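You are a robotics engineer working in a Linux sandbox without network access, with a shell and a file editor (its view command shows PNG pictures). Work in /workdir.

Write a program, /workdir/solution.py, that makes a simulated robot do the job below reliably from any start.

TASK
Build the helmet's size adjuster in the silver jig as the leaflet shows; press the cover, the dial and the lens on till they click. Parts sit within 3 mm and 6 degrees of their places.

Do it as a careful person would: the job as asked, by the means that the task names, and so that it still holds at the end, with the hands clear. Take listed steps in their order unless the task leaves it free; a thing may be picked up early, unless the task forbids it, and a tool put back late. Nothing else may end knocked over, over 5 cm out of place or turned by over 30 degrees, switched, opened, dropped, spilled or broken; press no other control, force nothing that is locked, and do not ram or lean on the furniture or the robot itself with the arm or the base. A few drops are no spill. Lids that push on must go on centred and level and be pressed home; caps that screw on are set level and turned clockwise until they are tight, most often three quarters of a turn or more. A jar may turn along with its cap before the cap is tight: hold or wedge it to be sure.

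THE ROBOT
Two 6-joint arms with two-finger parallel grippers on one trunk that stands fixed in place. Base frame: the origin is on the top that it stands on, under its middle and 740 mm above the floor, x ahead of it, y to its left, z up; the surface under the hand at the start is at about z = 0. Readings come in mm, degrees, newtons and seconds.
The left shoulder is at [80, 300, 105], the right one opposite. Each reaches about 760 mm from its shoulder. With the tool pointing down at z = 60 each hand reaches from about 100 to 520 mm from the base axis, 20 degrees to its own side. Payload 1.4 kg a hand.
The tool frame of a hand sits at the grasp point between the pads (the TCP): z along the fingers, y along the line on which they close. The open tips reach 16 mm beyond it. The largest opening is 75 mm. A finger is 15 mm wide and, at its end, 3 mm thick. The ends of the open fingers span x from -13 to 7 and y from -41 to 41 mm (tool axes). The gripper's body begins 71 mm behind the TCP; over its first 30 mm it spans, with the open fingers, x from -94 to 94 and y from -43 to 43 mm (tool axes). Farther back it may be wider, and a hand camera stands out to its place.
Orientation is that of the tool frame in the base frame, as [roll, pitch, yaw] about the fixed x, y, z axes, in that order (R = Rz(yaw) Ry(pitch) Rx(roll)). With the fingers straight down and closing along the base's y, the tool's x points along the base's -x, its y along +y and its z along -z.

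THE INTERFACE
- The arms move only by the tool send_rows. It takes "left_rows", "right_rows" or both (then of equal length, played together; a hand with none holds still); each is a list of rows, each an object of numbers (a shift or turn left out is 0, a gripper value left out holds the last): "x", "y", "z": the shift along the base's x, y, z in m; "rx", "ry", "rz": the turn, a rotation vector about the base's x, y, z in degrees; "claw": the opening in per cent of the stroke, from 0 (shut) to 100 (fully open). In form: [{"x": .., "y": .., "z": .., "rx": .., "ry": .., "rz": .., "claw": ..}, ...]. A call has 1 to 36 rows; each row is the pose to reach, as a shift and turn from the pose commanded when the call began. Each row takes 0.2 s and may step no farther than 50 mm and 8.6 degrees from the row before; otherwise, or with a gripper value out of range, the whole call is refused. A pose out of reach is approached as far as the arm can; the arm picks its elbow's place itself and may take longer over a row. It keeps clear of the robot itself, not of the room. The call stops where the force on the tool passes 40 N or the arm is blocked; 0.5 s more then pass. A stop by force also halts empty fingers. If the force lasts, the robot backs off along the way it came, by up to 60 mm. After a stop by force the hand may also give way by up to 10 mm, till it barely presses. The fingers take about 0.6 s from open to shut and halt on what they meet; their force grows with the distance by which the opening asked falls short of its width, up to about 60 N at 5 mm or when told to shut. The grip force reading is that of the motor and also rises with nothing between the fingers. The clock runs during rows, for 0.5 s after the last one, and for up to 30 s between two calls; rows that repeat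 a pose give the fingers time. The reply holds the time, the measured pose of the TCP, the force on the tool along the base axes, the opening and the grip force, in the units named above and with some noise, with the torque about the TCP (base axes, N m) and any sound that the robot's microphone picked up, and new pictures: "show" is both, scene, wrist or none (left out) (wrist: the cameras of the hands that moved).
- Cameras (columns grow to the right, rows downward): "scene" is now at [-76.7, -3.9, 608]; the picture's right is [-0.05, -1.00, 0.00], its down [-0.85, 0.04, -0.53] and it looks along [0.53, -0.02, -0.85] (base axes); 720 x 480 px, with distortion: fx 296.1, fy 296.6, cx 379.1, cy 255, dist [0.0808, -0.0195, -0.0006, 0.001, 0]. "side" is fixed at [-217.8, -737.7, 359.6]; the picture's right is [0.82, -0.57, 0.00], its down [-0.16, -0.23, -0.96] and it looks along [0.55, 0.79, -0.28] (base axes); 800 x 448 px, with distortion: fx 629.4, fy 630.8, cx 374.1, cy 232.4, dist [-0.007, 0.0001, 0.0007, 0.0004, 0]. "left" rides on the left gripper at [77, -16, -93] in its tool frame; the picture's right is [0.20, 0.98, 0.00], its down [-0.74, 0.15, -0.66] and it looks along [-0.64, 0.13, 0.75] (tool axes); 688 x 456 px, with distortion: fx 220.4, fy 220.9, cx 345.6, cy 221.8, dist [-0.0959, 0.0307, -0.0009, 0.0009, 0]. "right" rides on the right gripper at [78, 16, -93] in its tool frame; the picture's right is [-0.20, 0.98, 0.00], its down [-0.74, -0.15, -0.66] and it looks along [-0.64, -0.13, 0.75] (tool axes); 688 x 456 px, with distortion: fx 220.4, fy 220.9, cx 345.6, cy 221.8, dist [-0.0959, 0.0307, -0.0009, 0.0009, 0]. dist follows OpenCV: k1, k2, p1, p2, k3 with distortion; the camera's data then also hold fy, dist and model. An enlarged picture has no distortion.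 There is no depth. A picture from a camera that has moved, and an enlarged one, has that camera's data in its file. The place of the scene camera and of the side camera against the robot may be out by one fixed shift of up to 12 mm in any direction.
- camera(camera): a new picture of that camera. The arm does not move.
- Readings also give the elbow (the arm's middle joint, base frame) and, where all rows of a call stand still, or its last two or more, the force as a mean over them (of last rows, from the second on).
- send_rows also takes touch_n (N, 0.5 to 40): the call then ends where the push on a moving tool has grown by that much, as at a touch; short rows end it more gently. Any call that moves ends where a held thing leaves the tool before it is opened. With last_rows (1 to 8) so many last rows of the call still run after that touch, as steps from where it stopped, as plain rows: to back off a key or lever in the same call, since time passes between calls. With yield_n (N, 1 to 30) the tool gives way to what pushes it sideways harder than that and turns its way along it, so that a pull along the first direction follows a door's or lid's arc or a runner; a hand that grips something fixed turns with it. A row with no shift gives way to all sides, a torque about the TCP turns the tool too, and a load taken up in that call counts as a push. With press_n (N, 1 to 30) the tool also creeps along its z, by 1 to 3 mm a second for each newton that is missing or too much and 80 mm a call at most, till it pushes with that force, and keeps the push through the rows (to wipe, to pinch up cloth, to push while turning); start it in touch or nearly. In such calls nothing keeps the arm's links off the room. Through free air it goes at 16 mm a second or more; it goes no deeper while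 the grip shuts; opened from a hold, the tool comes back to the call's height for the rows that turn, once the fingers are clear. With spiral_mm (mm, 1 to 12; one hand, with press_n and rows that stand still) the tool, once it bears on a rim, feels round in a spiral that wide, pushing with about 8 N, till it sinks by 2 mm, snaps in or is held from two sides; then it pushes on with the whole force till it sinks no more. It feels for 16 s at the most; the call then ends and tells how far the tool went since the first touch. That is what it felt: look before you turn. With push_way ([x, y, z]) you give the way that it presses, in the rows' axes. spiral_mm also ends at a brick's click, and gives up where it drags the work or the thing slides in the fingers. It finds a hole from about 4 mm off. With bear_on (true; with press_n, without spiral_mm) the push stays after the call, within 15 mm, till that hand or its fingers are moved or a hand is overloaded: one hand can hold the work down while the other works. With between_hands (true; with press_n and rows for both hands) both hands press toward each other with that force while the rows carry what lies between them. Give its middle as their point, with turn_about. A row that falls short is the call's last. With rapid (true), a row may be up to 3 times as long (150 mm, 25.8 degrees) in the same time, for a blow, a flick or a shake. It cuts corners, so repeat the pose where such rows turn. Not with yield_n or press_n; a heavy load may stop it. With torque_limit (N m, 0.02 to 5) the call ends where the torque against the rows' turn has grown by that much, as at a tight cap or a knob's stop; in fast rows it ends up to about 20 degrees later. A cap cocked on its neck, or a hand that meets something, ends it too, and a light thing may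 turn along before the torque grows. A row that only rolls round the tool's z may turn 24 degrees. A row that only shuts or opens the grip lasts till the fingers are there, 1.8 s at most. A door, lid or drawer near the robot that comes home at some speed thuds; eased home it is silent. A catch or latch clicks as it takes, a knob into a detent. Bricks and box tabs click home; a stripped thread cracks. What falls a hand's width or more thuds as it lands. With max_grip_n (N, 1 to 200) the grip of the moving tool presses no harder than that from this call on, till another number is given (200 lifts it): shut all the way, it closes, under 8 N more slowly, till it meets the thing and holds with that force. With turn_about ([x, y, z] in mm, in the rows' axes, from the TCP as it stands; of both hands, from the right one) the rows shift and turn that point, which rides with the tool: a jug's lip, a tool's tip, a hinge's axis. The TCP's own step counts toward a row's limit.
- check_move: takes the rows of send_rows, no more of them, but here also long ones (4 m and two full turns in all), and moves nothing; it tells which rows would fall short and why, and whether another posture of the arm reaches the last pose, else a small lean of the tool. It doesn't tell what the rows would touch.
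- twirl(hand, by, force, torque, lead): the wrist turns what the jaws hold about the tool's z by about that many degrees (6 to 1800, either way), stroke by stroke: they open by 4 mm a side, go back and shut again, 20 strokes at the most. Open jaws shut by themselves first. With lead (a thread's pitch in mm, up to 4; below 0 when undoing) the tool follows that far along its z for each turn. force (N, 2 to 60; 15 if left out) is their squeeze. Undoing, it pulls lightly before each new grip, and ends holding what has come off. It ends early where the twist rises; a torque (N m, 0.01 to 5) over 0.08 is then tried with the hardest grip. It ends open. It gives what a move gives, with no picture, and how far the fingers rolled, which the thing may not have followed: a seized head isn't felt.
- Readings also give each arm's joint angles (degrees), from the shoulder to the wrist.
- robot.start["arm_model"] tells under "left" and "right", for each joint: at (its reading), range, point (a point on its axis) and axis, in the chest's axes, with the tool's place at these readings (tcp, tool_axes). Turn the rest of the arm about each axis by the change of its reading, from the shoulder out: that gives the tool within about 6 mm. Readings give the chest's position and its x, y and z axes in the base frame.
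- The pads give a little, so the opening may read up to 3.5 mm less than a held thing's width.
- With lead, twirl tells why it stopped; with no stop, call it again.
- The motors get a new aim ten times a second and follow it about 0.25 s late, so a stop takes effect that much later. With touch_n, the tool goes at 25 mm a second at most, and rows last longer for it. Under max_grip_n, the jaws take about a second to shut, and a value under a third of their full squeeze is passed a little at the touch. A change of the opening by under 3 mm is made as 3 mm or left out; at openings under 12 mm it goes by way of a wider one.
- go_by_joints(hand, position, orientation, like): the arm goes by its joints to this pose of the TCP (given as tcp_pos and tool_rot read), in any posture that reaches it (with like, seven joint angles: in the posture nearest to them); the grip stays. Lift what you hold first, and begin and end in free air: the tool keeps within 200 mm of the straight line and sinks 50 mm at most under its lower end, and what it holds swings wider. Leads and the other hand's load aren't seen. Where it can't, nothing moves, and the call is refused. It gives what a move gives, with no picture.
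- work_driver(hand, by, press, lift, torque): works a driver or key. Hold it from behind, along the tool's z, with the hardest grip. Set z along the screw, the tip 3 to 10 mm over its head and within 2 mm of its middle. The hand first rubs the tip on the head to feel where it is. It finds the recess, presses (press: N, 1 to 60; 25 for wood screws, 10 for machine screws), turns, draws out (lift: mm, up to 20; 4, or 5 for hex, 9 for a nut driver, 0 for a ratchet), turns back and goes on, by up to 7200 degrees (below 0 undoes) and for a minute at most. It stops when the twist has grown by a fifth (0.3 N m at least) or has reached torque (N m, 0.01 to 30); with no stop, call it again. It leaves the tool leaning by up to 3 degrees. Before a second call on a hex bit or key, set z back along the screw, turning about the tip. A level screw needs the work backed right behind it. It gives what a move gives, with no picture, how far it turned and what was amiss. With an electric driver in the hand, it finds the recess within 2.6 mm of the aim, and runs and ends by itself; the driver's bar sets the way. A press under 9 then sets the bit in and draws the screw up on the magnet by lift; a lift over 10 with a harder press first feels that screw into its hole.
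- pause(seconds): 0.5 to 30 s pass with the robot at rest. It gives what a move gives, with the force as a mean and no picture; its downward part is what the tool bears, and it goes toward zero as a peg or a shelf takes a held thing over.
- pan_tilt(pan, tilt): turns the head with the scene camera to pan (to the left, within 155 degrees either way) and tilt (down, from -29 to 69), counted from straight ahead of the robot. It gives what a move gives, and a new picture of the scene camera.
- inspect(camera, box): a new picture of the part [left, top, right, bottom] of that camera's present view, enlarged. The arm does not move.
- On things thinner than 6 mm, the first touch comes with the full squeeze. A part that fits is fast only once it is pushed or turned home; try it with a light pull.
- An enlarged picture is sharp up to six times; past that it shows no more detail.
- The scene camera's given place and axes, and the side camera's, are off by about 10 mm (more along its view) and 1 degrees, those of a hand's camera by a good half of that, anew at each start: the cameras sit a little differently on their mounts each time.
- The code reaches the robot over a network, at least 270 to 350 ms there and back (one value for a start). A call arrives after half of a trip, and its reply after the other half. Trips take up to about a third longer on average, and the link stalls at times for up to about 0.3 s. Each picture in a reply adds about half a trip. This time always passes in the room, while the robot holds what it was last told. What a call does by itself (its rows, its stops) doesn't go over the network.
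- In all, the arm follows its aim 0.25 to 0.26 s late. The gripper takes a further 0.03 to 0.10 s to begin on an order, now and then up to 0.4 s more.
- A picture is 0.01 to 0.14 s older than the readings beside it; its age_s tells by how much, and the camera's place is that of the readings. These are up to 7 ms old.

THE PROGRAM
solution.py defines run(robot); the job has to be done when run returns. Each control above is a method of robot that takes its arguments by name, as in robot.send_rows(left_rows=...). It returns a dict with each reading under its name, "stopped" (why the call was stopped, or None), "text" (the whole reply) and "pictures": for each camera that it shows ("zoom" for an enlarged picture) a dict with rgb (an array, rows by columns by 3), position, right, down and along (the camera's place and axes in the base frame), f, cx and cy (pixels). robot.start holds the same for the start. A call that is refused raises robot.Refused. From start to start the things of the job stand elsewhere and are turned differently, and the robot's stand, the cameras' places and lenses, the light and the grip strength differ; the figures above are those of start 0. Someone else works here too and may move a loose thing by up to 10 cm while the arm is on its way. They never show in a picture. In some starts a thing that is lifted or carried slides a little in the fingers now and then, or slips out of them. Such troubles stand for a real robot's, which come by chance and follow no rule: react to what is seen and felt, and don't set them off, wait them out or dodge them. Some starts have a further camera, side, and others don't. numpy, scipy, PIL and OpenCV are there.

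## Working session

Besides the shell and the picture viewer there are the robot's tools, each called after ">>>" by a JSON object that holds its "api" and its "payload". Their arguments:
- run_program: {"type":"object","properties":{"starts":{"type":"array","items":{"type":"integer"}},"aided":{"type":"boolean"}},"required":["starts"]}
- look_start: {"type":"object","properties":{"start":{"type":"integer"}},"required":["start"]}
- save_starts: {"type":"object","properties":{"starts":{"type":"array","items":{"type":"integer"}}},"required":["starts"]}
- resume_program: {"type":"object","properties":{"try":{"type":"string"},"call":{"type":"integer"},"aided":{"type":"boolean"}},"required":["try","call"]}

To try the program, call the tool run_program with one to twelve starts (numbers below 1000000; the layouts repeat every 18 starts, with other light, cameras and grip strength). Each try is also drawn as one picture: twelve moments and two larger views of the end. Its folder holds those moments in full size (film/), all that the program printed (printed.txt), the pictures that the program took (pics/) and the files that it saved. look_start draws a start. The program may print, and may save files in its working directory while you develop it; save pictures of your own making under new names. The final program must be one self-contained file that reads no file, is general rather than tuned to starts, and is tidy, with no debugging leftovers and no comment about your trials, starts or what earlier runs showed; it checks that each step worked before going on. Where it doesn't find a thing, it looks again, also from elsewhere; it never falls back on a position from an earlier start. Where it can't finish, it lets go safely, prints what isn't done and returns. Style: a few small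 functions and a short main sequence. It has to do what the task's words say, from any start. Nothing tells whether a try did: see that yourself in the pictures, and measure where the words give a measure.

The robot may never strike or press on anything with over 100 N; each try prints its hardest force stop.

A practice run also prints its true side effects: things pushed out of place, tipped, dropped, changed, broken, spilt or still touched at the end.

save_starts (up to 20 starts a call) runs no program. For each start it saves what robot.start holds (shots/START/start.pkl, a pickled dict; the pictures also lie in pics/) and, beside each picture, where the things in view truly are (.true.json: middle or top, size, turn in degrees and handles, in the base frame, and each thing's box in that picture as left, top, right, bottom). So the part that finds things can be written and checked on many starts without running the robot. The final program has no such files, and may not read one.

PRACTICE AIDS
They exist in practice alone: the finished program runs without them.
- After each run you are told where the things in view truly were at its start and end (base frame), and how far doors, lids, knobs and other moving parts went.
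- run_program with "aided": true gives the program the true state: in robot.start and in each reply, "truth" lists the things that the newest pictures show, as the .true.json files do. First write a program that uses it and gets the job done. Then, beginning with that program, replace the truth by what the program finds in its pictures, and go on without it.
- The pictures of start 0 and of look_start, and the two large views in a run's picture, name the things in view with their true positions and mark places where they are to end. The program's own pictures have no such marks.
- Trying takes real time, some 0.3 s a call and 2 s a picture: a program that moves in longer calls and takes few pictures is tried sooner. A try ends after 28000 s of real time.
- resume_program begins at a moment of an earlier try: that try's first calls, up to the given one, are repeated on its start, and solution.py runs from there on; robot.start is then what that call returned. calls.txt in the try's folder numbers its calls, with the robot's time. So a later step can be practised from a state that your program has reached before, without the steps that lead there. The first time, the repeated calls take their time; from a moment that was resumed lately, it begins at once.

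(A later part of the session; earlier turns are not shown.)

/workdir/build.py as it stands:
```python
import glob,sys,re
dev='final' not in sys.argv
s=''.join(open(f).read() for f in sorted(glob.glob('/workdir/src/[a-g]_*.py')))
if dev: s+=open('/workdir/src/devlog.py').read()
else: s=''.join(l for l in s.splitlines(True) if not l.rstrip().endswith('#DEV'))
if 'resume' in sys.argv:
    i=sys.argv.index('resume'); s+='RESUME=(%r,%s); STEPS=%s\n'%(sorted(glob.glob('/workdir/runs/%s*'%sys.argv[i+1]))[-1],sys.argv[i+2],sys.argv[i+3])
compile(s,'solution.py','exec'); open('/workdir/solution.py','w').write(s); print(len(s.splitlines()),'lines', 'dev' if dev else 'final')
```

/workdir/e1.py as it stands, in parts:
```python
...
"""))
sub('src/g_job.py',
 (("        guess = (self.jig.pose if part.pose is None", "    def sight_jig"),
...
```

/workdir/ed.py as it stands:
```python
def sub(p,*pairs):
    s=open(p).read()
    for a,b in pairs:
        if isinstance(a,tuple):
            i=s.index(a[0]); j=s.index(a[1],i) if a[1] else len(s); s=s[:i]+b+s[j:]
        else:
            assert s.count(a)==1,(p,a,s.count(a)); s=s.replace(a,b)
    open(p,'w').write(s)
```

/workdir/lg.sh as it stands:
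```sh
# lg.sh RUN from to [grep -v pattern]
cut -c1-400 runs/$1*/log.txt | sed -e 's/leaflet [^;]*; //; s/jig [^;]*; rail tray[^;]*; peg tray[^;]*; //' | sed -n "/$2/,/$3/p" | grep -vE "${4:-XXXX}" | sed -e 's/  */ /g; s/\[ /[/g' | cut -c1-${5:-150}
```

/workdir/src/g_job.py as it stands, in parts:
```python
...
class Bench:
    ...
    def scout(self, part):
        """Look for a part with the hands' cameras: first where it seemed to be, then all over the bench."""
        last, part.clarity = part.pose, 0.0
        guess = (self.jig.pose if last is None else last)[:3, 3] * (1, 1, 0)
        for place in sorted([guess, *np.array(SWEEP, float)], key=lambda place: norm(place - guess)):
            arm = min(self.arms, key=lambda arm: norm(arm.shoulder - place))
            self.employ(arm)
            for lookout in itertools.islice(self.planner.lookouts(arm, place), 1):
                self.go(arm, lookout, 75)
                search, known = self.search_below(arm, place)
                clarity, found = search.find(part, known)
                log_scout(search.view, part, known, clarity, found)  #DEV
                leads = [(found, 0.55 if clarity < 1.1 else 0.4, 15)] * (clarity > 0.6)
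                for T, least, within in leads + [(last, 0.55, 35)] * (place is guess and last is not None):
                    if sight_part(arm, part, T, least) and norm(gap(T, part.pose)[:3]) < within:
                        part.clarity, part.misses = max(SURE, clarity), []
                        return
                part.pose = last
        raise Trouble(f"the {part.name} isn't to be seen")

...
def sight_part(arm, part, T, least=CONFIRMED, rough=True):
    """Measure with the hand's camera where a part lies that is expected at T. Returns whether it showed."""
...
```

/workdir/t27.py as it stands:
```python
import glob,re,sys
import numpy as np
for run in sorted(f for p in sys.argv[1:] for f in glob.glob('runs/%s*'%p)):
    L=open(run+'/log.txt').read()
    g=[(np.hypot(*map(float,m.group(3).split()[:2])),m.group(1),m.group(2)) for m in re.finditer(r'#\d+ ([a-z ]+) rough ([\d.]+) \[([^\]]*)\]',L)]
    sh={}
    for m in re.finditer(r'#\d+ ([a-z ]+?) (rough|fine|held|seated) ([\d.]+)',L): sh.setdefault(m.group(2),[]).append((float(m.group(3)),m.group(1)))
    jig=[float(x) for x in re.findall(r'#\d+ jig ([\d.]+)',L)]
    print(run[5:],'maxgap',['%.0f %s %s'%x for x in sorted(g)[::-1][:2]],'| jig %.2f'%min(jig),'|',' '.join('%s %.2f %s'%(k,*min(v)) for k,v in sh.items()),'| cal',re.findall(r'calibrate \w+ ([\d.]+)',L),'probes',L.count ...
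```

```bash
cd /workdir && python - <<'EOF'
from ed import sub
sub('src/g_job.py',
 (("                leads = [(found", "                    if sight_part(arm, part, T, least)"),
"""                leads = [(found, 0.55 if clarity < 1.1 else 0.4, 15)] if clarity > 0.6 else []
                if place is guess and last is not None:
                    leads.append((last, 0.55, 35))
                for T, least, within in leads:
"""))
EOF
python build.py; for s in 55 61 63 71; do echo "=== $s"; grep -n -B7 -A9 TROUBLE runs/018_start$s/log.txt | sed -e 's/  */ /g' | cut -c1-260; done
```

```text
1685 lines dev
=== 55
7- plan housing left cost 18 tilt 8 lean 8 room 5.9 [-32.1 472.5 85.5 -4.7 -6.4 -56.9]
8- go room 59 [ 0.6 -0.8 2.9 -0.2 -0.1 0.1] F [1.1, -1.1, 0.1] open 75.0
9- calibrate left 0.87 [ 3.3 0.1 -7.1 0.4 -0.9 -0.1]
10- #2 jig 0.65 [-7.9 3.5 -3.0 -1.0 2.1 2.5] at [333.2 13.5 -3.0] tilt 2
11- error left [-1.0 3.3 1.2 -0.5 2.3 -1.6]
12- go room 26 [-0.0 0.1 -0.3 -0.2 -0.2 -0.5] F [-5.0, 2.7, -0.9] open 43.0
13- #3 housing rough 0.16 [-11.1 7.7 14.1 -8.9 0.4 0.7] at [450.5 75.1 14.2] tilt 9
14:TROUBLE the housing isn't where it seemed to be
15- go room 37 [-0.3 1.3 -1.3 0.4 -0.6 -0.1] F [1.9, -2.5, -2.1] open 51.1
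16- stand 0.91 [17.5 4.2 6.7 -0.7 -0.9 -1.0]
17- #4 search leaflet 4.6 (531,-68,0 t0); jig 5.4 (341,10,0 t0); rail tray 6.0 (421,290,-1 t1); peg tray 6.0 (405,-270,0 t0); housing 3.2 (455,-25,0 t0); left band 3.4 (215,249,2 t1); right band 3.1 (268,405,3 t1); pinion 2.4 (276,-56,-1 t0); cover 4.8 (586,25
18- snapshot call 24
19- plan housing right cost 22 tilt 8 lean 8 room 6.1 [ 36.7 490.8 85.7 -5.1 6.3 53.7]
20- go room 59 [-0.3 3.1 0.7 0.3 -0.2 -0.1] F [1.0, 0.4, 0.7] open 75.0
21- calibrate right 0.95 [-1.1 1.4 10.5 0.3 -0.4 0.8]
22- #5 jig 0.73 [ 0.7 10.9 3.1 2.5 -0.4 -2.4] at [341.7 20.9 3.1] tilt 3
23- error right [-0.1 2.9 -1.5 1.9 -1.6 2.5]
=== 61
72- #25 jig 0.70 [ 0.5 1.0 0.5 -0.0 -0.1 0.1] at [341.0 61.0 0.5] tilt 0
73- #26 left band seated 0.80 [-0.6 -0.5 0.0 0.0 0.0 -0.2] at [339.9 110.0 14.7] tilt 0
74-== right band t=148
75- snapshot call 87
76- plan right band left cost 15 tilt 0 lean 5 room 13.5 [-25.2 164.7 84.1 3.3 3.4 -54.6]
77- go room 31 [-1.6 -2.7 6.1 -0.4 -0.3 -0.1] F [0.3, -0.5, 0.4] open 22.9
78- #27 right band rough 0.30 [-42.7 0.8 -0.7 -6.5 2.0 -1.0] at [151.4 301.8 5.5] tilt 4
79:TROUBLE the right band isn't where it seemed to be
80- go room 23 [ 0.4 0.1 1.5 -0.0 0.6 -0.4] F [-1.1, 0.8, 1.1] open 30.9
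81- stand 0.91 [ 4.3 17.6 -23.6 0.5 -0.8 0.0]
82- #28 search leaflet 4.9 (538,96,0 t0); jig 5.7 (341,60,0 t0); rail tray 4.9 (421,340,-1 t0); peg tray 5.8 (404,-219,0 t0); right band 2.6 (158,250,1 t2); pinion 2.3 (282,267,-0 t0); cover 5.4 (213,411,-1 t0); ratchet ring 8.9 (405,-180,7 t4); spacer 2.4 (40
83- snapshot call 98
84- plan right band right cost 86 tilt 40 lean 41 room 8.9 [ 76.0 465.6 72.6 -38.2 15.2 21.5]
85- go room 45 [ 2.1 1.9 1.7 0.1 -0.3 -0.2] F [3.0, 3.1, 1.1] open 75.0
86- calibrate right 0.98 [-8.5 2.8 5.3 0.1 -0.2 -0.5]
87- #29 jig 0.77 [-2.9 2.9 1.3 1.2 1.2 1.7] at [337.7 63.0 1.3] tilt 2
88- error right [ 0.5 -1.1 -0.1 0.1 -1.7 -2.2]
=== 63
19- error right [ 0.9 -8.4 2.4 -2.9 -0.1 -1.4]
20- go room 33 [ 1.2 -2.5 -1.1 -0.3 0.0 -0.7] F [-0.6, -4.3, -1.4] open 43.0
21- #5 housing rough 0.80 [ -7.4 -10.9 5.9 0.8 0.3 -0.4] at [143.0 178.2 7.0] tilt 1
22- plan housing left cost 24 tilt 8 lean 7 room 12.8 [-63.5 157.0 91.9 -4.3 -5.2 -55.8]
23- go room 34 [-1.9 -0.8 -0.1 -0.4 0.5 0.5] F [-0.6, 0.2, 0.1] open 43.0
24- go room 41 [ 4.0 -1.7 -0.7 0.4 0.0 0.5] F [0.7, 0.0, -0.3] open 43.0
25- #6 housing rough 0.65 [ 5.1 10.4 -6.9 -0.3 0.3 0.5] at [148.1 188.6 0.1] tilt 1
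26:TROUBLE the housing isn't where it seemed to be
27- go room 23 [-1.6 0.1 -1.1 0.2 0.1 -0.5] F [0.0, -1.1, -0.5] open 43.0
28- stand 0.92 [-10.4 3.1 -3.4 0.4 -0.5 0.7]
29- #7 search leaflet 5.4 (507,-64,0 t0); jig 5.6 (341,-40,0 t0); rail tray 5.1 (421,240,-1 t0); peg tray 4.6 (404,-320,1 t1); housing 2.8 (140,180,1 t0); left band 1.8 (370,40,15 t11); right band 1.6 (511,247,10 t9); pinion 1.7 (240,-73,-0 t0); cover 4.8 (171
30- snapshot call 32
31- plan housing right cost 27 tilt 16 lean 16 room 6.5 [ 80.9 479.2 87.4 -15.0 -5.6 -19.5]
32- go room 23 [ 1.0 0.2 3.6 -0.4 0.5 0.1] F [0.4, 0.8, -0.3] open 43.0
33- #8 housing rough 0.79 [ 2.1 -1.9 6.4 0.7 -1.3 -0.0] at [142.0 178.1 6.9] tilt 2
34- #9 housing fine 0.70 [-1.3 0.3 0.6 0.3 0.6 0.1] at [140.7 178.4 7.5] tilt 1
35- grasp [ 0.6 0.7 0.6 0.1 -0.0 0.3] F [-0.5, -1.0, -0.5] open 43.0
--
245- #89 jig 0.75 [-0.2 -0.5 -0.3 -0.0 -0.0 0.0] at [340.4 -40.4 -0.3] tilt 0
246- #90 spacer seated 0.82 [-0.1 -1.0 0.5 0.0 0.0 -0.0] at [339.5 -41.4 33.4] tilt 0
247-== dial t=598
248- snapshot call 337
249- plan dial right cost 4 tilt 0 lean 0 room 9.7 [ 59.4 247.1 84.0 -0.0 -0.0 0.7]
250- go room 29 [ 0.0 -0.2 5.7 0.7 0.3 -0.4] F [-0.3, 1.0, 0.9] open 46.5
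251- #91 dial rough 0.22 [ 21.2 -23.3 16.6 -0.4 13.4 -3.0] at [ 185.1 -148.7 16.2] tilt 13
252:TROUBLE the dial isn't where it seemed to be
253- go room 40 [ 0.1 -1.4 2.1 -0.7 0.4 0.5] F [0.9, 0.9, -0.8] open 54.6
254- stand 0.92 [-10.4 3.1 -3.4 0.4 -0.5 0.7]
255- #92 search leaflet 5.5 (507,-64,0 t0); jig 5.6 (341,-40,0 t0); rail tray 5.1 (421,240,-1 t0); peg tray 4.6 (404,-320,1 t1); dial 5.7 (212,-143,-0 t0); lamp board 6.5 (266,-26,-0 t0); lens 5.1 (336,-214,-1 t0)
256- snapshot call 348
257- plan dial right cost 4 tilt 0 lean 0 room 9.9 [ 45.7 262.7 84.3 -0.0 0.0 -0.7]
258- go room 26 [ 0.8 0.5 0.2 -0.5 0.4 -0.2] F [-0.5, -1.1, 0.2] open 46.5
259- #93 dial rough 0.73 [ 1.2 -1.5 0.7 -0.5 -0.1 -12.0] at [ 213.6 -144.6 0.7] tilt 0
260- #94 dial fine 0.74 [ 0.7 0.2 -0.2 0.2 -0.3 -0.0] at [ 214.3 -144.4 0.5] tilt 0
261- grasp [-0.9 -0.2 -0.8 0.1 0.1 0.2] F [-0.4, -0.5, 0.6] open 46.5
=== 71
72- #23 jig 0.69 [-0.5 -0.1 0.9 -0.1 -0.0 0.0] at [339.4 -39.9 0.9] tilt 0
73- #24 left band seated 0.74 [-0.7 0.6 -0.5 -0.0 0.0 0.1] at [339.1 11.2 14.2] tilt 0
74-== right band t=176
75- snapshot call 95
76- plan right band left cost 74 tilt 24 lean 30 room 7.0 [-27.6 185.6 50.3 17.6 24.2 -31.5]
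77- go room 27 [-1.6 -2.4 5.4 -1.0 -0.3 0.1] F [-1.2, -1.4, 1.0] open 23.0
78- #25 right band rough 0.78 [-1.9 4.7 -2.2 1.7 -2.6 0.1] at [199.9 331.4 6.0] tilt 14
79:TROUBLE the right band is out of reach
80- go room 29 [ 1.8 -3.8 0.9 -0.1 -0.0 -0.5] F [0.6, -1.2, -0.9] open 30.8
81- stand 0.92 [-8.3 1.2 -6.3 1.1 0.3 0.0]
82- #26 search leaflet 5.4 (493,-70,1 t2); jig 5.5 (340,-40,0 t0); rail tray 5.7 (420,239,-2 t1); peg tray 4.7 (403,-318,-0 t0); right band 2.0 (202,327,8 t11); pinion 3.2 (282,-242,-1 t0); cover 2.0 (220,352,-0 t0); ratchet ring 4.1 (406,-272,10 t23); spacer 
83- snapshot call 106
84- plan right band left cost 75 tilt 24 lean 30 room 6.9 [-27.6 185.3 50.6 17.5 24.2 -31.5]
85- go room 26 [-3.1 2.3 1.6 -0.9 -0.0 0.7] F [-1.0, 1.8, -0.7] open 23.0
86- #27 right band rough 0.77 [-2.1 3.6 -2.1 1.5 -1.7 0.0] at [199.7 330.1 6.2] tilt 13
87- plan right band left cost 137 tilt 32 lean 38 room -0.3 [-30.8 196.8 28.3 26.6 28.6 -23.7]
88- go room 25 [ 1.7 -0.2 0.2 0.1 0.0 0.1] F [0.5, 0.1, 0.5] open 23.0
```

```bash
cd /workdir && bash lg.sh 018_start71 "== right band" "== pinion" "^     (down|ready|press|open|shut|eased|push)|jig 0|probe|seated" 200 | head -60; bash lg.sh 018_start63 "snapshot" "TROUBLE" "XXX" 200 | head -30; bash lg.sh 018_start61 "== right band" "== pinion" "^     (down|ready|press|open|shut|eased|push)|jig 0|probe|seated" 200 | head -60; python t27.py 018
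```

```text
== right band t=176
 snapshot call 95
 plan right band left cost 74 tilt 24 lean 30 room 7.0 [-27.6 185.6 50.3 17.6 24.2 -31.5]
 go room 27 [-1.6 -2.4 5.4 -1.0 -0.3 0.1] F [-1.2, -1.4, 1.0] open 23.0
 #25 right band rough 0.78 [-1.9 4.7 -2.2 1.7 -2.6 0.1] at [199.9 331.4 6.0] tilt 14
TROUBLE the right band is out of reach
 go room 29 [1.8 -3.8 0.9 -0.1 -0.0 -0.5] F [0.6, -1.2, -0.9] open 30.8
 stand 0.92 [-8.3 1.2 -6.3 1.1 0.3 0.0]
 #26 search right band 2.0 (202,327,8 t11); pinion 3.2 (282,-242,-1 t0); cover 2.0 (220,352,-0 t0); ratchet ring 4.1 (406,-272,10 t23); spacer 2.0 (406,-380,11 t0); dial 6.6 (418,92,-0 t0); lamp board
 snapshot call 106
 plan right band left cost 75 tilt 24 lean 30 room 6.9 [-27.6 185.3 50.6 17.5 24.2 -31.5]
 go room 26 [-3.1 2.3 1.6 -0.9 -0.0 0.7] F [-1.0, 1.8, -0.7] open 23.0
 #27 right band rough 0.77 [-2.1 3.6 -2.1 1.5 -1.7 0.0] at [199.7 330.1 6.2] tilt 13
 plan right band left cost 137 tilt 32 lean 38 room -0.3 [-30.8 196.8 28.3 26.6 28.6 -23.7]
 go room 25 [1.7 -0.2 0.2 0.1 0.0 0.1] F [0.5, 0.1, 0.5] open 23.0
 #28 right band rough 0.77 [0.1 0.2 -0.0 -0.2 0.2 -0.0] at [199.8 330.3 6.2] tilt 13
 #29 right band fine 0.78 [-0.0 0.3 -0.4 0.1 0.5 0.1] at [199.8 330.6 5.7] tilt 13
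 grasp [-0.8 0.3 -0.3 0.2 0.1 -0.0] F [-0.2, -0.5, 0.1] open 23.0
 #30 right band held 0.68 [-0.6 -0.4 -0.3 -0.1 -0.5 -0.4] at [199.3 330.9 31.3] tilt 13
 seating inf None
 spot [190.0 30.0 0.0] 40 0
 go room 27 [0.5 1.0 2.1 0.6 -0.5 -0.0] F [-1.6, 1.3, 0.7] open 12.9
 touch [0.2 -1.0 -2.7 0.2 -0.1 0.0] F [-0.4, 0.7, 3.8] open 12.9
 snapshot call 123
 plan right band right cost 5 tilt 0 lean 0 room 9.0 [66.2 381.0 83.3 0.0 -0.0 -26.2]
 go room 32 [1.6 0.4 -0.4 0.3 -0.5 -0.3] F [0.0, -0.6, -0.7] open 23.0
 go room 28 [-0.9 0.5 2.9 -0.4 0.5 0.1] F [0.7, -0.7, -0.1] open 22.2
 #31 right band rough 0.67 [3.5 -0.0 -0.5 -3.8 -4.1 0.3] at [193.7 29.0 -0.5] tilt 6
 #32 right band fine 0.74 [0.3 0.2 -0.1 3.0 2.6 0.3] at [193.9 29.1 -0.6] tilt 2
 grasp [-0.5 -0.0 -0.0 -0.6 -0.3 0.1] F [-0.1, 1.1, 0.2] open 22.2
 #33 right band held 0.72 [0.2 0.3 0.3 0.8 1.1 0.3] at [194.4 29.2 25.7] tilt 0
 seating 4 None
 go room 25 [-1.0 -0.3 2.7 -0.2 0.5 -0.5] F [-1.6, -1.0, -0.6] open 12.9
 #35 right band held 0.71 [-0.1 -0.3 0.7 -0.5 -1.5 -0.0] at [339.4 -90.9 46.3] tilt 1
 #37 right band held 0.79 [0.1 -0.0 0.1 -0.1 -1.1 -0.1] at [341.0 -89.3 48.0] tilt 2
 #39 right band held 0.81 [0.1 0.1 -0.3 0.2 -0.5 -0.1] at [340.2 -90.5 27.5] tilt 1
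 #41 right band held 0.83 [-0.0 0.0 0.0 0.0 -0.2 -0.0] at [340.3 -90.2 30.4] tilt 2
 #43 right band held 0.81 [-0.0 0.0 -0.0 -0.1 -0.1 0.0] at [341.5 -90.1 27.4] tilt 1
== pinion t=307
 snapshot call 9
 plan housing left cost 18 tilt 0 lean 0 room 6.5 [-69.9 168.5 80.8 -0.1 0.1 -49.4]
 go room 47 [0.6 0.0 6.3 -0.2 -0.3 -0.1] F [-0.2, 1.1, 0.2] open 74.9
 calibrate left 0.95 [-0.1 0.7 -4.7 0.1 -0.1 0.6]
 #2 jig 0.75 [3.8 16.7 -2.9 3.3 2.6 1.6] at [344.3 -23.2 -2.9] tilt 4
 error left [-1.6 -9.7 1.8 -4.2 -0.4 0.1]
 go room 28 [1.3 1.3 -3.3 -0.3 -0.4 0.6] F [0.1, -0.4, 0.6] open 43.0
 #3 housing rough 0.64 [10.5 9.1 0.5 0.1 -1.3 0.4] at [150.4 189.1 1.1] tilt 1
 plan housing right cost 28 tilt 16 lean 17 room 6.4 [80.4 488.8 87.8 -15.5 -6.6 -18.2]
 go room 31 [-3.1 0.8 -0.9 0.4 0.2 -0.7] F [0.0, -0.2, -1.3] open 43.0
 go room 47 [-0.4 -0.9 -1.1 0.2 -0.5 0.2] F [-1.8, -0.8, -0.8] open 74.9
 calibrate right 0.97 [-1.8 -3.1 4.7 0.0 -0.0 -0.1]
 #4 jig 0.74 [-0.5 -7.7 -1.6 -1.7 2.3 0.5] at [340.0 -47.6 -1.6] tilt 3
 error right [0.9 -8.4 2.4 -2.9 -0.1 -1.4]
 go room 33 [1.2 -2.5 -1.1 -0.3 0.0 -0.7] F [-0.6, -4.3, -1.4] open 43.0
 #5 housing rough 0.80 [-7.4 -10.9 5.9 0.8 0.3 -0.4] at [143.0 178.2 7.0] tilt 1
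 plan housing left cost 24 tilt 8 lean 7 room 12.8 [-63.5 157.0 91.9 -4.3 -5.2 -55.8]
 go room 34 [-1.9 -0.8 -0.1 -0.4 0.5 0.5] F [-0.6, 0.2, 0.1] open 43.0
 go room 41 [4.0 -1.7 -0.7 0.4 0.0 0.5] F [0.7, 0.0, -0.3] open 43.0
 #6 housing rough 0.65 [5.1 10.4 -6.9 -0.3 0.3 0.5] at [148.1 188.6 0.1] tilt 1
TROUBLE the housing isn't where it seemed to be
 snapshot call 32
 plan housing right cost 27 tilt 16 lean 16 room 6.5 [80.9 479.2 87.4 -15.0 -5.6 -19.5]
 go room 23 [1.0 0.2 3.6 -0.4 0.5 0.1] F [0.4, 0.8, -0.3] open 43.0
 #8 housing rough 0.79 [2.1 -1.9 6.4 0.7 -1.3 -0.0] at [142.0 178.1 6.9] tilt 2
 #9 housing fine 0.70 [-1.3 0.3 0.6 0.3 0.6 0.1] at [140.7 178.4 7.5] tilt 1
 grasp [0.6 0.7 0.6 0.1 -0.0 0.3] F [-0.5, -1.0, -0.5] open 43.0
 shut F [-0.7, -1.2, 0.1] open 30.8
 #10 housing held 0.72 [0.5 0.3 -0.7 0.3 0.2 -0.1] at [141.2 177.4 31.1] tilt 1
 seating 18 None
== right band t=148
 snapshot call 87
 plan right band left cost 15 tilt 0 lean 5 room 13.5 [-25.2 164.7 84.1 3.3 3.4 -54.6]
 go room 31 [-1.6 -2.7 6.1 -0.4 -0.3 -0.1] F [0.3, -0.5, 0.4] open 22.9
 #27 right band rough 0.30 [-42.7 0.8 -0.7 -6.5 2.0 -1.0] at [151.4 301.8 5.5] tilt 4
TROUBLE the right band isn't where it seemed to be
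 go room 23 [0.4 0.1 1.5 -0.0 0.6 -0.4] F [-1.1, 0.8, 1.1] open 30.9
 stand 0.91 [4.3 17.6 -23.6 0.5 -0.8 0.0]
 #28 search right band 2.6 (158,250,1 t2); pinion 2.3 (282,267,-0 t0); cover 5.4 (213,411,-1 t0); ratchet ring 8.9 (405,-180,7 t4); spacer 2.4 (407,-281,12 t0); dial 4.4 (144,-219,0 t0); lamp board 8.
 snapshot call 98
 plan right band right cost 86 tilt 40 lean 41 room 8.9 [76.0 465.6 72.6 -38.2 15.2 21.5]
 go room 45 [2.1 1.9 1.7 0.1 -0.3 -0.2] F [3.0, 3.1, 1.1] open 75.0
 calibrate right 0.98 [-8.5 2.8 5.3 0.1 -0.2 -0.5]
 error right [0.5 -1.1 -0.1 0.1 -1.7 -2.2]
 go room 26 [-1.2 -1.1 3.1 0.4 -0.2 -0.6] F [1.2, -0.4, 1.2] open 22.7
 #30 right band rough 0.73 [-2.9 7.0 2.2 0.2 -1.0 -0.9] at [155.5 256.8 3.5] tilt 3
 #31 right band fine 0.62 [0.1 -1.1 1.4 -0.4 2.1 0.1] at [155.6 255.7 4.9] tilt 1
 grasp [-0.2 0.5 2.0 0.1 -0.3 -0.3] F [0.6, -0.2, -0.8] open 22.7
 #32 right band held 0.76 [-0.0 -0.5 0.1 -0.2 -0.0 -0.1] at [156.1 253.9 27.7] tilt 1
 seating inf None
 spot [220.0 90.0 3.0] 80 2
 go room 31 [-1.7 2.6 4.6 0.4 0.1 0.5] F [-0.7, 0.7, -0.2] open 12.7
 touch [2.2 3.1 -0.8 1.9 -0.6 0.0] F [0.4, 0.1, 1.0] open 12.7
 touch [3.4 5.8 -1.7 2.3 -0.8 0.1] F [-0.2, -0.9, 4.2] open 12.7
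 snapshot call 130
 plan right band left cost 5 tilt 0 lean 0 room 9.0 [-59.5 302.6 83.3 0.0 -0.0 -40.4]
 go room 43 [-0.6 -3.6 -0.9 -0.5 -0.3 0.4] F [0.4, -1.7, -0.9] open 22.7
 go room 27 [-1.2 1.0 1.1 0.4 0.4 0.6] F [-0.3, -0.4, 0.3] open 22.9
 #33 right band rough 0.73 [-0.8 -9.0 -0.5 -0.5 0.0 0.6] at [222.6 86.8 -0.5] tilt 1
 #34 right band fine 0.72 [-0.8 0.0 0.2 0.1 1.4 -0.1] at [221.8 86.8 -0.3] tilt 1
 grasp [0.5 -0.9 0.2 0.2 -0.3 -0.1] F [-0.9, -0.1, 1.0] open 22.9
 #35 right band held 0.68 [1.1 0.5 0.3 0.2 -0.3 0.3] at [222.4 87.6 23.3] tilt 1
 seating 4 None
 go room 24 [-2.2 -0.8 6.4 -0.5 0.1 0.0] F [-0.4, 0.3, 0.8] open 13.0
 #37 right band held 0.78 [-0.1 -0.1 0.1 0.3 0.3 -0.1] at [338.0 9.8 44.5] tilt 0
 #39 right band held 0.79 [-0.0 -0.0 0.1 0.2 -0.6 -0.1] at [340.7 9.8 45.8] tilt 1
 #41 right band held 0.76 [-0.1 -0.0 0.2 0.2 -0.6 -0.0] at [341.5 10.1 30.2] tilt 1
 #43 right band held 0.75 [0.0 0.1 -0.3 -0.2 -0.4 -0.1] at [341.6 9.5 30.1] tilt 1
== pinion t=301
018_start101 maxgap ['20 housing 0.64', '13 right band 0.68'] | jig 0.71 | rough 0.64 housing fine 0.64 housing held 0.62 housing seated 0.69 housing | cal ['0.94', '0.96'] probes -1 wring 0 DOUBT 0 scouts 1 -50: 0
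018_start119 maxgap ['19 housing 0.63', '15 right band 0.73'] | jig 0.65 | rough 0.63 housing fine 0.64 housing held 0.57 housing seated 0.62 housing | cal ['0.95', '0.96'] probes -1 wring 0 DOUBT 0 scouts 1 -50: 0
018_start55 maxgap ['14 housing 0.16', '13 spacer 0.78'] | jig 0.64 | rough 0.16 housing fine 0.60 left band held 0.66 pinion seated 0.00 pinion | cal ['0.87', '0.95'] probes 14 wring 3 DOUBT 0 scouts 0 -50: 0
018_start59 maxgap ['12 housing 0.64', '2 left band 0.71'] | jig 0.68 | rough 0.62 housing fine 0.68 housing held 0.68 housing seated 0.66 housing | cal ['0.97'] probes -1 wring 0 DOUBT 0 scouts 1 -50: 0
018_start60 maxgap ['7 housing 0.75', '6 spacer 0.82'] | jig 0.68 | rough 0.69 pinion fine 0.69 housing held 0.67 housing seated 0.00 pinion | cal ['0.97', '0.95'] probes 1 wring 1 DOUBT 0 scouts 0 -50: 0
018_start61 maxgap ['43 right band 0.30', '13 cover 0.92'] | jig 0.67 | rough 0.30 right band fine 0.62 right band held 0.67 housing seated 0.00 pinion | cal ['0.97', '0.98'] probes 1 wring 1 DOUBT 2 scouts 0 -50: 0
018_start63 maxgap ['32 dial 0.22', '15 right band 0.70'] | jig 0.66 | rough 0.22 dial fine 0.70 housing held 0.69 left band seated 0.00 pinion | cal ['0.95', '0.97'] probes 0 wring 2 DOUBT 0 scouts 0 -50: 0
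018_start64 maxgap ['7 lamp board 0.75', '4 spacer 0.84'] | jig 0.66 | rough 0.61 housing fine 0.62 housing held 0.64 housing seated 0.00 pinion | cal ['0.97', '0.96'] probes 0 wring 1 DOUBT 0 scouts 0 -50: 0
018_start67 maxgap ['12 dial 0.73', '9 spacer 0.81'] | jig 0.68 | rough 0.71 housing fine 0.67 housing held 0.66 housing seated 0.00 pinion | cal ['0.95', '0.95'] probes 2 wring 0 DOUBT 0 scouts 0 -50: 0
018_start68 maxgap ['11 lamp board 0.85', '10 ratchet ring 0.78'] | jig 0.67 | rough 0.68 housing fine 0.73 dial held 0.67 housing seated 0.00 pinion | cal ['0.96', '0.96'] probes 1 wring 1 DOUBT 0 scouts 0 -50: 0
018_start71 maxgap ['6 spacer 0.82', '6 cover 0.91'] | jig 0.65 | rough 0.64 pinion fine 0.71 dial held 0.66 left band seated 0.00 pinion | cal ['0.97', '0.96'] probes 13 wring 1 DOUBT 0 scouts 0 -50: 0
018_start83 maxgap ['17 housing 0.57', '15 right band 0.69'] | jig 0.65 | rough 0.57 housing fine 0.64 housing held 0.64 housing seated 0.61 housing | cal ['0.97', '0.97'] probes -1 wring 0 DOUBT 0 scouts 1 -50: 0
```

```bash
cd /workdir && for s in 55 71; do echo "=== $s"; grep -E "^==|probe|press |wring|DOUBT|ready" runs/018_start$s/log.txt | sed -e 's/  */ /g; s/\[ /[/g' | cut -c1-110; done; echo; grep -B12 -A12 DOUBT runs/018_start61/log.txt | sed -e 's/  */ /g; s/\[ /[/g' | cut -c1-150
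```

```text
=== 55
== housing t=11
 probe [0.0 0.0 0.0]
 ready [-0.1 0.2 9.0 0.5 0.3 -0.2] F [-0.2, -0.1, -0.2] open 31.1
 press [0.1 0.1 -0.3 -0.0 -0.2 0.1] F [2.4, 1.1, 6.4] open 31.1
== left band t=130
 probe [0.0 0.0 0.0]
 ready [0.2 -0.1 13.0 0.2 -0.2 -0.3] F [0.2, -0.5, 0.2] open 12.9
 press [0.6 -0.8 0.2 -0.2 -0.3 0.2] F [1.3, -2.3, 4.1] open 12.9
== right band t=225
 probe [0.0 0.0 0.0]
 ready [0.2 -0.4 12.1 0.4 -0.1 0.3] F [-0.8, 1.4, -0.1] open 12.9
 press [-0.1 -0.2 0.2 -0.5 -0.4 -0.0] F [2.9, -2.8, 5.0] open 12.9
== pinion t=275
 probe [0.0 0.0 0.0]
 ready [-0.8 -0.8 26.7 -0.2 -0.2 0.5] F [0.3, -0.4, -0.7] open 10.3
 press [1.3 1.9 24.5 0.8 -0.8 -0.1] F [0.4, 2.4, 7.5] open 10.3
 wring [-0.0 0.3 1.5 0.7 -0.1 -0.8] F [-0.5, 1.4, 5.9] open 10.3
== cover t=335
 probe [0.0 0.0 0.0]
 ready [0.2 -0.3 18.1 0.4 0.4 -0.4] F [-4.0, -4.3, -2.2] open 38.0
 press [1.3 -0.3 13.6 0.4 -0.9 -0.2] F [2.8, 3.5, 6.7] open 38.0
 probe [0.0 0.0 0.0]
 ready [-0.5 -0.2 17.3 -0.1 -0.6 -0.0] F [-1.1, -0.9, -1.5] open 38.0
 press [0.9 0.2 12.7 0.3 -0.7 0.3] F [1.4, 2.2, 7.6] open 38.0
 probe [1.2 0.0 0.0]
 ready [-0.0 0.0 17.5 -0.5 -0.1 0.3] F [0.3, 0.8, 0.7] open 38.0
 press [-0.1 0.5 13.3 0.7 -0.5 0.0] F [3.1, 5.2, 7.6] open 38.0
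 probe [-0.6 1.0 0.0]
 ready [-0.2 -0.2 18.1 0.2 -0.2 -0.2] F [0.4, -1.1, 0.6] open 38.0
 press [-0.1 -0.2 13.5 0.2 -0.1 -0.1] F [2.0, 3.2, 6.5] open 38.0
 probe [-0.6 -1.0 0.0]
 ready [-0.4 0.4 17.8 -0.4 0.5 -0.0] F [-1.1, -0.2, -0.4] open 38.0
 press [1.4 0.8 13.3 1.1 -1.0 0.1] F [0.9, 1.4, 7.3] open 38.0
 probe [0.6 1.0 0.0]
 ready [-0.5 -0.6 16.1 0.3 0.4 -0.2] F [-2.4, -3.2, -1.1] open 38.0
 press [0.3 -0.0 13.0 0.6 -0.6 -0.0] F [1.3, 3.1, 7.2] open 38.0
 probe [-1.2 0.0 0.0]
 ready [0.5 0.3 17.6 0.3 -0.4 0.1] F [0.0, 0.4, 0.3] open 38.0
 press [1.0 -0.2 11.8 0.6 -1.0 0.0] F [-1.1, -0.4, 7.6] open 38.0
 probe [0.6 -1.0 0.0]
 ready [0.6 0.6 18.8 -0.6 -0.1 0.1] F [0.8, -0.7, -0.4] open 38.0
 press [0.5 0.3 12.7 0.8 -0.7 0.0] F [-0.2, 1.9, 6.4] open 38.0
 probe [1.9 1.1 0.0]
 ready [0.2 0.4 17.1 0.1 -0.3 0.2] F [-0.9, -2.3, -1.2] open 38.0
 press [0.1 0.4 13.1 0.5 -0.5 -0.0] F [0.4, 2.0, 8.0] open 38.0
 probe [-1.9 1.1 0.0]
 ready [-1.2 -0.7 15.9 -0.1 0.4 0.0] F [4.5, 4.4, -0.1] open 38.0
 press [0.7 -0.1 13.4 0.5 -0.9 -0.0] F [1.2, 3.6, 7.1] open 38.0
 probe [-0.0 -2.2 0.0]
 ready [-0.1 -0.4 17.4 -0.0 0.6 -0.2] F [0.6, 1.5, 0.5] open 38.0
 press [0.9 1.2 12.5 0.8 -0.7 0.2] F [-0.4, 1.5, 8.6] open 38.0
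 probe [0.0 2.2 0.0]
 ready [-0.5 -0.3 17.3 -0.5 0.4 -0.0] F [-1.5, -1.1, -0.6] open 38.0
 press [0.7 0.7 13.6 0.3 -0.8 0.0] F [0.0, 2.3, 6.5] open 38.0
 probe [-1.9 -1.1 0.0]
 ready [0.7 -0.2 18.4 -0.1 0.1 0.3] F [-1.1, 0.6, -0.6] open 38.0
 press [1.1 1.2 13.1 0.9 -0.8 0.1] F [0.8, 1.8, 5.8] open 38.0
 probe [1.9 -1.1 0.0]
 ready [0.4 -0.1 17.0 0.5 -0.6 -0.1] F [-2.0, -1.8, -0.8] open 38.0
 press [0.2 0.8 -0.4 0.5 -0.2 0.1] F [1.3, 2.7, 7.5] open 38.0
== ratchet ring t=700
 probe [0.0 0.0 0.0]
 ready [-0.3 -0.1 14.6 -0.0 -0.3 0.1] F [0.8, 2.2, 0.7] open 22.5
 press [-0.3 0.0 10.0 0.5 -0.6 -0.0] F [1.2, 2.4, 7.7] open 22.5
 wring [-0.7 0.6 9.4 1.2 -0.8 -0.4] F [-3.5, -4.7, 6.8] open 22.5
 probe [0.0 0.0 0.0]
 ready [-1.3 -0.7 13.5 -0.3 0.6 0.2] F [-2.7, -3.8, -0.3] open 22.5
 press [0.4 -0.0 -0.4 0.2 -0.3 0.1] F [3.7, 3.5, 5.5] open 22.5
== spacer t=764
 probe [0.0 0.0 0.0]
 ready [0.0 -0.3 7.6 -0.2 0.2 0.2] F [-0.3, 0.3, -0.4] open 17.7
 press [0.2 0.7 0.8 0.5 -0.3 -0.1] F [3.2, 4.0, 6.3] open 17.7
== dial t=814
 probe [0.0 0.0 0.0]
 ready [0.3 -0.1 14.5 -0.5 -0.3 0.0] F [0.5, 0.8, 0.7] open 34.3
 press [0.4 1.6 1.2 0.7 -0.2 -0.0] F [3.8, 2.5, 7.8] open 34.3
== lamp board t=881
 probe [0.0 0.0 0.0]
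 ready [0.4 -0.1 7.1 0.2 0.7 -0.4] F [0.6, 0.0, -0.7] open 19.3
 press [0.5 -0.0 2.7 -0.0 -0.4 0.2] F [2.6, 3.6, 6.4] open 19.3
 wring [2.0 1.2 2.2 1.1 -2.1 -0.2] F [0.7, 1.0, 7.2] open 19.3
== lens t=928
 probe [0.0 0.0 0.0]
 ready [0.1 -0.4 9.7 0.2 -0.6 0.1] F [0.8, 0.0, 0.9] open 27.6
 press [-0.3 1.6 1.2 0.7 -0.1 -0.1] F [3.9, 3.4, 6.5] open 27.6
=== 71
== housing t=11
 probe [0.0 0.0 0.0]
 ready [-0.2 0.3 9.6 -0.1 0.3 0.2] F [0.2, 0.7, -0.6] open 31.2
 press [-0.2 0.4 0.7 0.5 -0.5 -0.0] F [-0.6, 1.2, 5.1] open 31.2
== left band t=78
 probe [0.0 0.0 0.0]
 ready [-0.2 1.6 11.3 0.4 0.5 0.1] F [-2.5, 2.3, -0.9] open 12.9
 press [-0.0 0.1 0.7 -0.0 -0.3 0.1] F [3.4, -4.5, 5.0] open 12.9
== right band t=176
 probe [0.0 0.0 0.0]
 ready [0.2 -0.2 11.4 -0.1 -0.0 -0.0] F [0.6, 0.3, -0.3] open 12.9
 press [0.1 -0.0 -0.7 0.1 -0.6 0.1] F [1.3, 2.3, 5.0] open 12.9
== pinion t=307
 probe [0.0 0.0 0.0]
 ready [0.0 0.1 26.3 0.3 0.3 -0.1] F [-1.0, 0.8, 0.6] open 10.5
 press [0.3 0.2 0.3 0.1 -0.2 -0.2] F [2.3, 1.8, 6.0] open 10.5
== cover t=349
 probe [0.0 0.0 0.0]
 ready [0.3 -0.2 18.3 0.1 -0.3 0.3] F [-0.5, 1.9, -0.9] open 38.2
 press [1.0 -0.7 12.8 -0.4 -0.7 -0.1] F [0.2, 0.7, 8.4] open 38.2
 probe [0.0 0.0 0.0]
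 ready [-0.2 -0.0 17.6 0.6 0.4 -0.3] F [-2.2, 1.7, 0.2] open 38.2
 press [1.4 -1.1 13.7 -0.7 -0.5 -0.2] F [3.4, -4.0, 6.6] open 38.2
 probe [1.2 0.0 0.0]
 ready [1.4 0.7 17.4 0.0 -0.1 -0.2] F [-1.3, 1.3, -1.0] open 38.2
 press [0.4 -0.3 13.1 -0.6 -0.3 0.1] F [0.9, -2.2, 8.0] open 38.2
 probe [-0.6 1.0 0.0]
 ready [-0.5 0.0 16.7 0.2 0.4 0.2] F [0.2, 0.2, 0.2] open 38.2
 press [0.5 -0.7 13.3 -0.7 -0.4 0.2] F [-1.1, 0.9, 4.1] open 38.2
 probe [-0.6 -1.0 0.0]
 ready [-0.5 0.1 18.1 0.1 0.3 0.1] F [-0.7, 0.2, -1.3] open 38.2
 press [0.7 -0.6 13.4 -0.8 -0.6 0.2] F [2.7, -1.9, 8.0] open 38.2
 probe [0.6 1.0 0.0]
 ready [-0.4 0.2 16.9 -0.1 0.0 0.0] F [-1.1, -0.2, 0.4] open 38.2
 press [0.8 -0.8 13.5 -0.9 -0.6 0.0] F [0.3, -2.9, 7.5] open 38.2
 probe [-1.2 0.0 0.0]
 ready [-0.1 0.3 17.5 0.1 0.3 -0.1] F [-0.4, 1.2, -1.0] open 38.2
 press [0.8 -0.6 13.5 -0.8 -1.1 -0.1] F [1.5, -1.4, 6.4] open 38.2
 probe [0.6 -1.0 0.0]
 ready [-0.1 0.4 17.1 0.7 0.4 -0.2] F [-0.3, 0.5, -0.4] open 38.2
 press [0.7 -0.8 13.3 -1.0 -0.7 -0.1] F [1.8, -1.4, 5.7] open 38.2
 probe [1.9 1.1 0.0]
 ready [0.2 -0.3 18.3 -0.2 -0.2 0.4] F [-0.2, 0.4, -0.1] open 38.2
 press [-0.1 0.1 13.3 -0.1 -0.2 0.1] F [0.9, -1.4, 6.8] open 38.2
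 probe [-1.9 1.1 0.0]
 ready [-0.4 -0.2 16.7 0.4 0.4 0.1] F [0.8, -1.5, 0.4] open 38.2
 press [0.1 -0.6 13.8 -0.7 -0.3 0.1] F [1.7, -2.5, 7.0] open 38.2
 probe [-0.0 -2.2 0.0]
 ready [0.1 -0.3 17.5 -0.4 -0.1 -0.3] F [-0.8, 1.0, 0.3] open 38.2
 press [-0.3 0.1 13.7 -0.3 -0.2 0.2] F [1.3, -1.3, 6.9] open 38.2
 probe [0.0 2.2 0.0]
 ready [0.1 -0.1 18.7 0.3 0.3 0.1] F [-0.2, 0.3, 0.9] open 38.2
 press [0.1 -0.5 12.9 -0.5 -0.4 -0.1] F [-0.3, 0.4, 9.6] open 38.2
 probe [-1.9 -1.1 0.0]
 ready [0.2 0.4 17.5 0.4 0.4 -0.2] F [0.5, 0.4, 0.5] open 38.2
 press [1.1 0.3 13.5 -0.5 -0.7 0.2] F [1.8, -2.3, 7.1] open 38.2
 probe [1.9 -1.1 0.0]
 ready [0.5 -0.7 18.9 0.1 -0.2 -0.2] F [0.2, 0.5, 0.3] open 38.2
 press [-2.2 0.4 0.0 -0.3 0.3 -0.0] F [2.1, -1.3, 5.9] open 38.2
== ratchet ring t=659
 probe [0.0 0.0 0.0]
 ready [0.1 0.2 14.8 -0.0 -0.4 -0.1] F [0.0, -0.8, -0.1] open 22.6
 press [0.2 0.4 11.9 0.6 -0.2 0.1] F [0.6, 1.2, 6.9] open 22.6
 wring [-1.9 0.5 0.1 1.1 0.3 -0.3] F [-1.3, -1.5, 5.6] open 22.6
== spacer t=710
 probe [0.0 0.0 0.0]
 ready [-0.2 0.1 8.2 0.6 0.0 -0.2] F [0.0, 0.0, 1.2] open 17.6
 press [0.1 -0.1 0.7 0.2 -0.0 0.2] F [1.1, 2.1, 5.4] open 17.6
== dial t=751
 probe [0.0 0.0 0.0]
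 ready [-0.3 -0.0 13.7 0.1 0.4 -0.1] F [0.6, -0.2, -0.8] open 34.7
 press [-0.1 -0.2 0.8 -0.5 -0.5 -0.0] F [-0.3, 0.1, 4.3] open 34.7
== lamp board t=834
 probe [0.0 0.0 0.0]
 ready [0.2 -0.3 6.4 0.1 0.2 0.0] F [0.6, -0.2, -0.2] open 19.1
 press [0.3 -0.2 1.1 -0.0 -0.2 0.0] F [1.2, 2.2, 7.1] open 19.1
== lens t=884
 probe [0.0 0.0 0.0]
 ready [0.3 -0.4 9.2 -0.4 -0.4 0.2] F [-0.4, 0.2, -0.1] open 27.7
 press [0.0 0.5 0.7 0.5 -0.1 -0.0] F [1.7, 0.9, 5.8] open 27.7

 probe [0.0 0.0 0.0]
 #81 jig 0.72 [1.0 -0.3 0.3 -0.0 -0.2 -0.2] at [341.5 59.8 0.3] tilt 0
 #82 ratchet ring held 0.75 [0.0 -0.0 -0.0 -0.1 -0.1 -0.0] at [341.3 61.6 42.0] tilt 0
 #83 pinion seated 0.00 [-0.1 0.1 0.3 0.0 0.0 -12.0] at [341.5 61.2 14.8] tilt 0
 ready [-0.3 0.2 15.1 -0.0 0.0 0.2] F [-0.1, 0.4, -0.6] open 22.6
 down 10 [-0.2 0.8 12.1 0.2 -0.1 0.2] F [0.8, 1.4, 0.8] open 22.6
 down 5 [0.7 1.0 7.8 0.2 -0.2 -0.2] F [3.5, 3.8, 2.2] open 22.6
 down 0 [0.2 0.4 -0.3 0.2 -0.2 -0.2] F [0.7, 0.5, 1.4] open 22.6
 press [0.3 0.2 -1.3 0.7 -0.4 -0.1] F [-2.9, -2.4, 1.3] open 22.6
 open F [-0.9, 1.0, 4.7] open 35.6
 #84 jig 0.73 [0.2 -0.3 -0.9 -0.0 0.0 -0.0] at [340.7 59.7 -0.9] tilt 0
 #85 ratchet ring seated 0.71 [-2.0 -1.4 0.1 0.0 -0.0 -0.4] at [339.6 59.6 25.9] tilt 0
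 DOUBT ratchet ring
 go room 44 [-1.3 0.6 -3.2 0.1 0.4 0.2] F [-0.5, -1.8, -1.1] open 74.6
 #86 jig 0.73 [-1.1 0.7 0.1 0.1 0.3 0.2] at [339.5 60.8 0.1] tilt 0
 #87 ratchet ring seated 0.71 [-2.1 -1.4 0.0 0.0 -0.0 -0.5] at [339.5 59.7 25.9] tilt 0
 DOUBT ratchet ring
 go room 41 [1.4 -2.0 0.1 0.0 -0.2 -0.5] F [0.8, 1.9, 0.2] open 74.6
 #88 jig 0.79 [0.9 -0.4 0.6 -0.5 -0.6 0.0] at [341.4 59.7 0.6] tilt 1
 #89 ratchet ring seated 0.78 [-2.0 -0.8 -0.1 0.0 -0.0 -0.5] at [339.5 60.2 25.8] tilt 0
== spacer t=489
 snapshot call 295
 plan spacer right cost 21 tilt 0 lean 0 room 2.7 [-0.4 385.0 90.4 0.1 0.0 -29.6]
 go room 26 [-0.7 1.2 3.2 -0.2 -0.6 0.6] F [2.6, 0.3, 1.9] open 30.2
 #90 spacer rough 0.83 [-1.4 -2.4 0.1 0.1 0.3 2.8] at [405.2 -282.9 12.3] tilt 0
 #91 spacer fine 0.84 [-1.2 0.4 -0.4 -0.3 0.1 0.0] at [404.0 -282.5 11.9] tilt 1
 grasp [0.5 -0.2 0.2 0.2 0.1 0.0] F [-0.9, -0.1, 0.3] open 30.2
 shut F [0.9, -1.5, 1.2] open 17.7
 #92 spacer held 0.83 [-0.5 0.3 0.6 -0.3 0.3 0.0] at [403.2 -281.3 33.7] tilt 1
```

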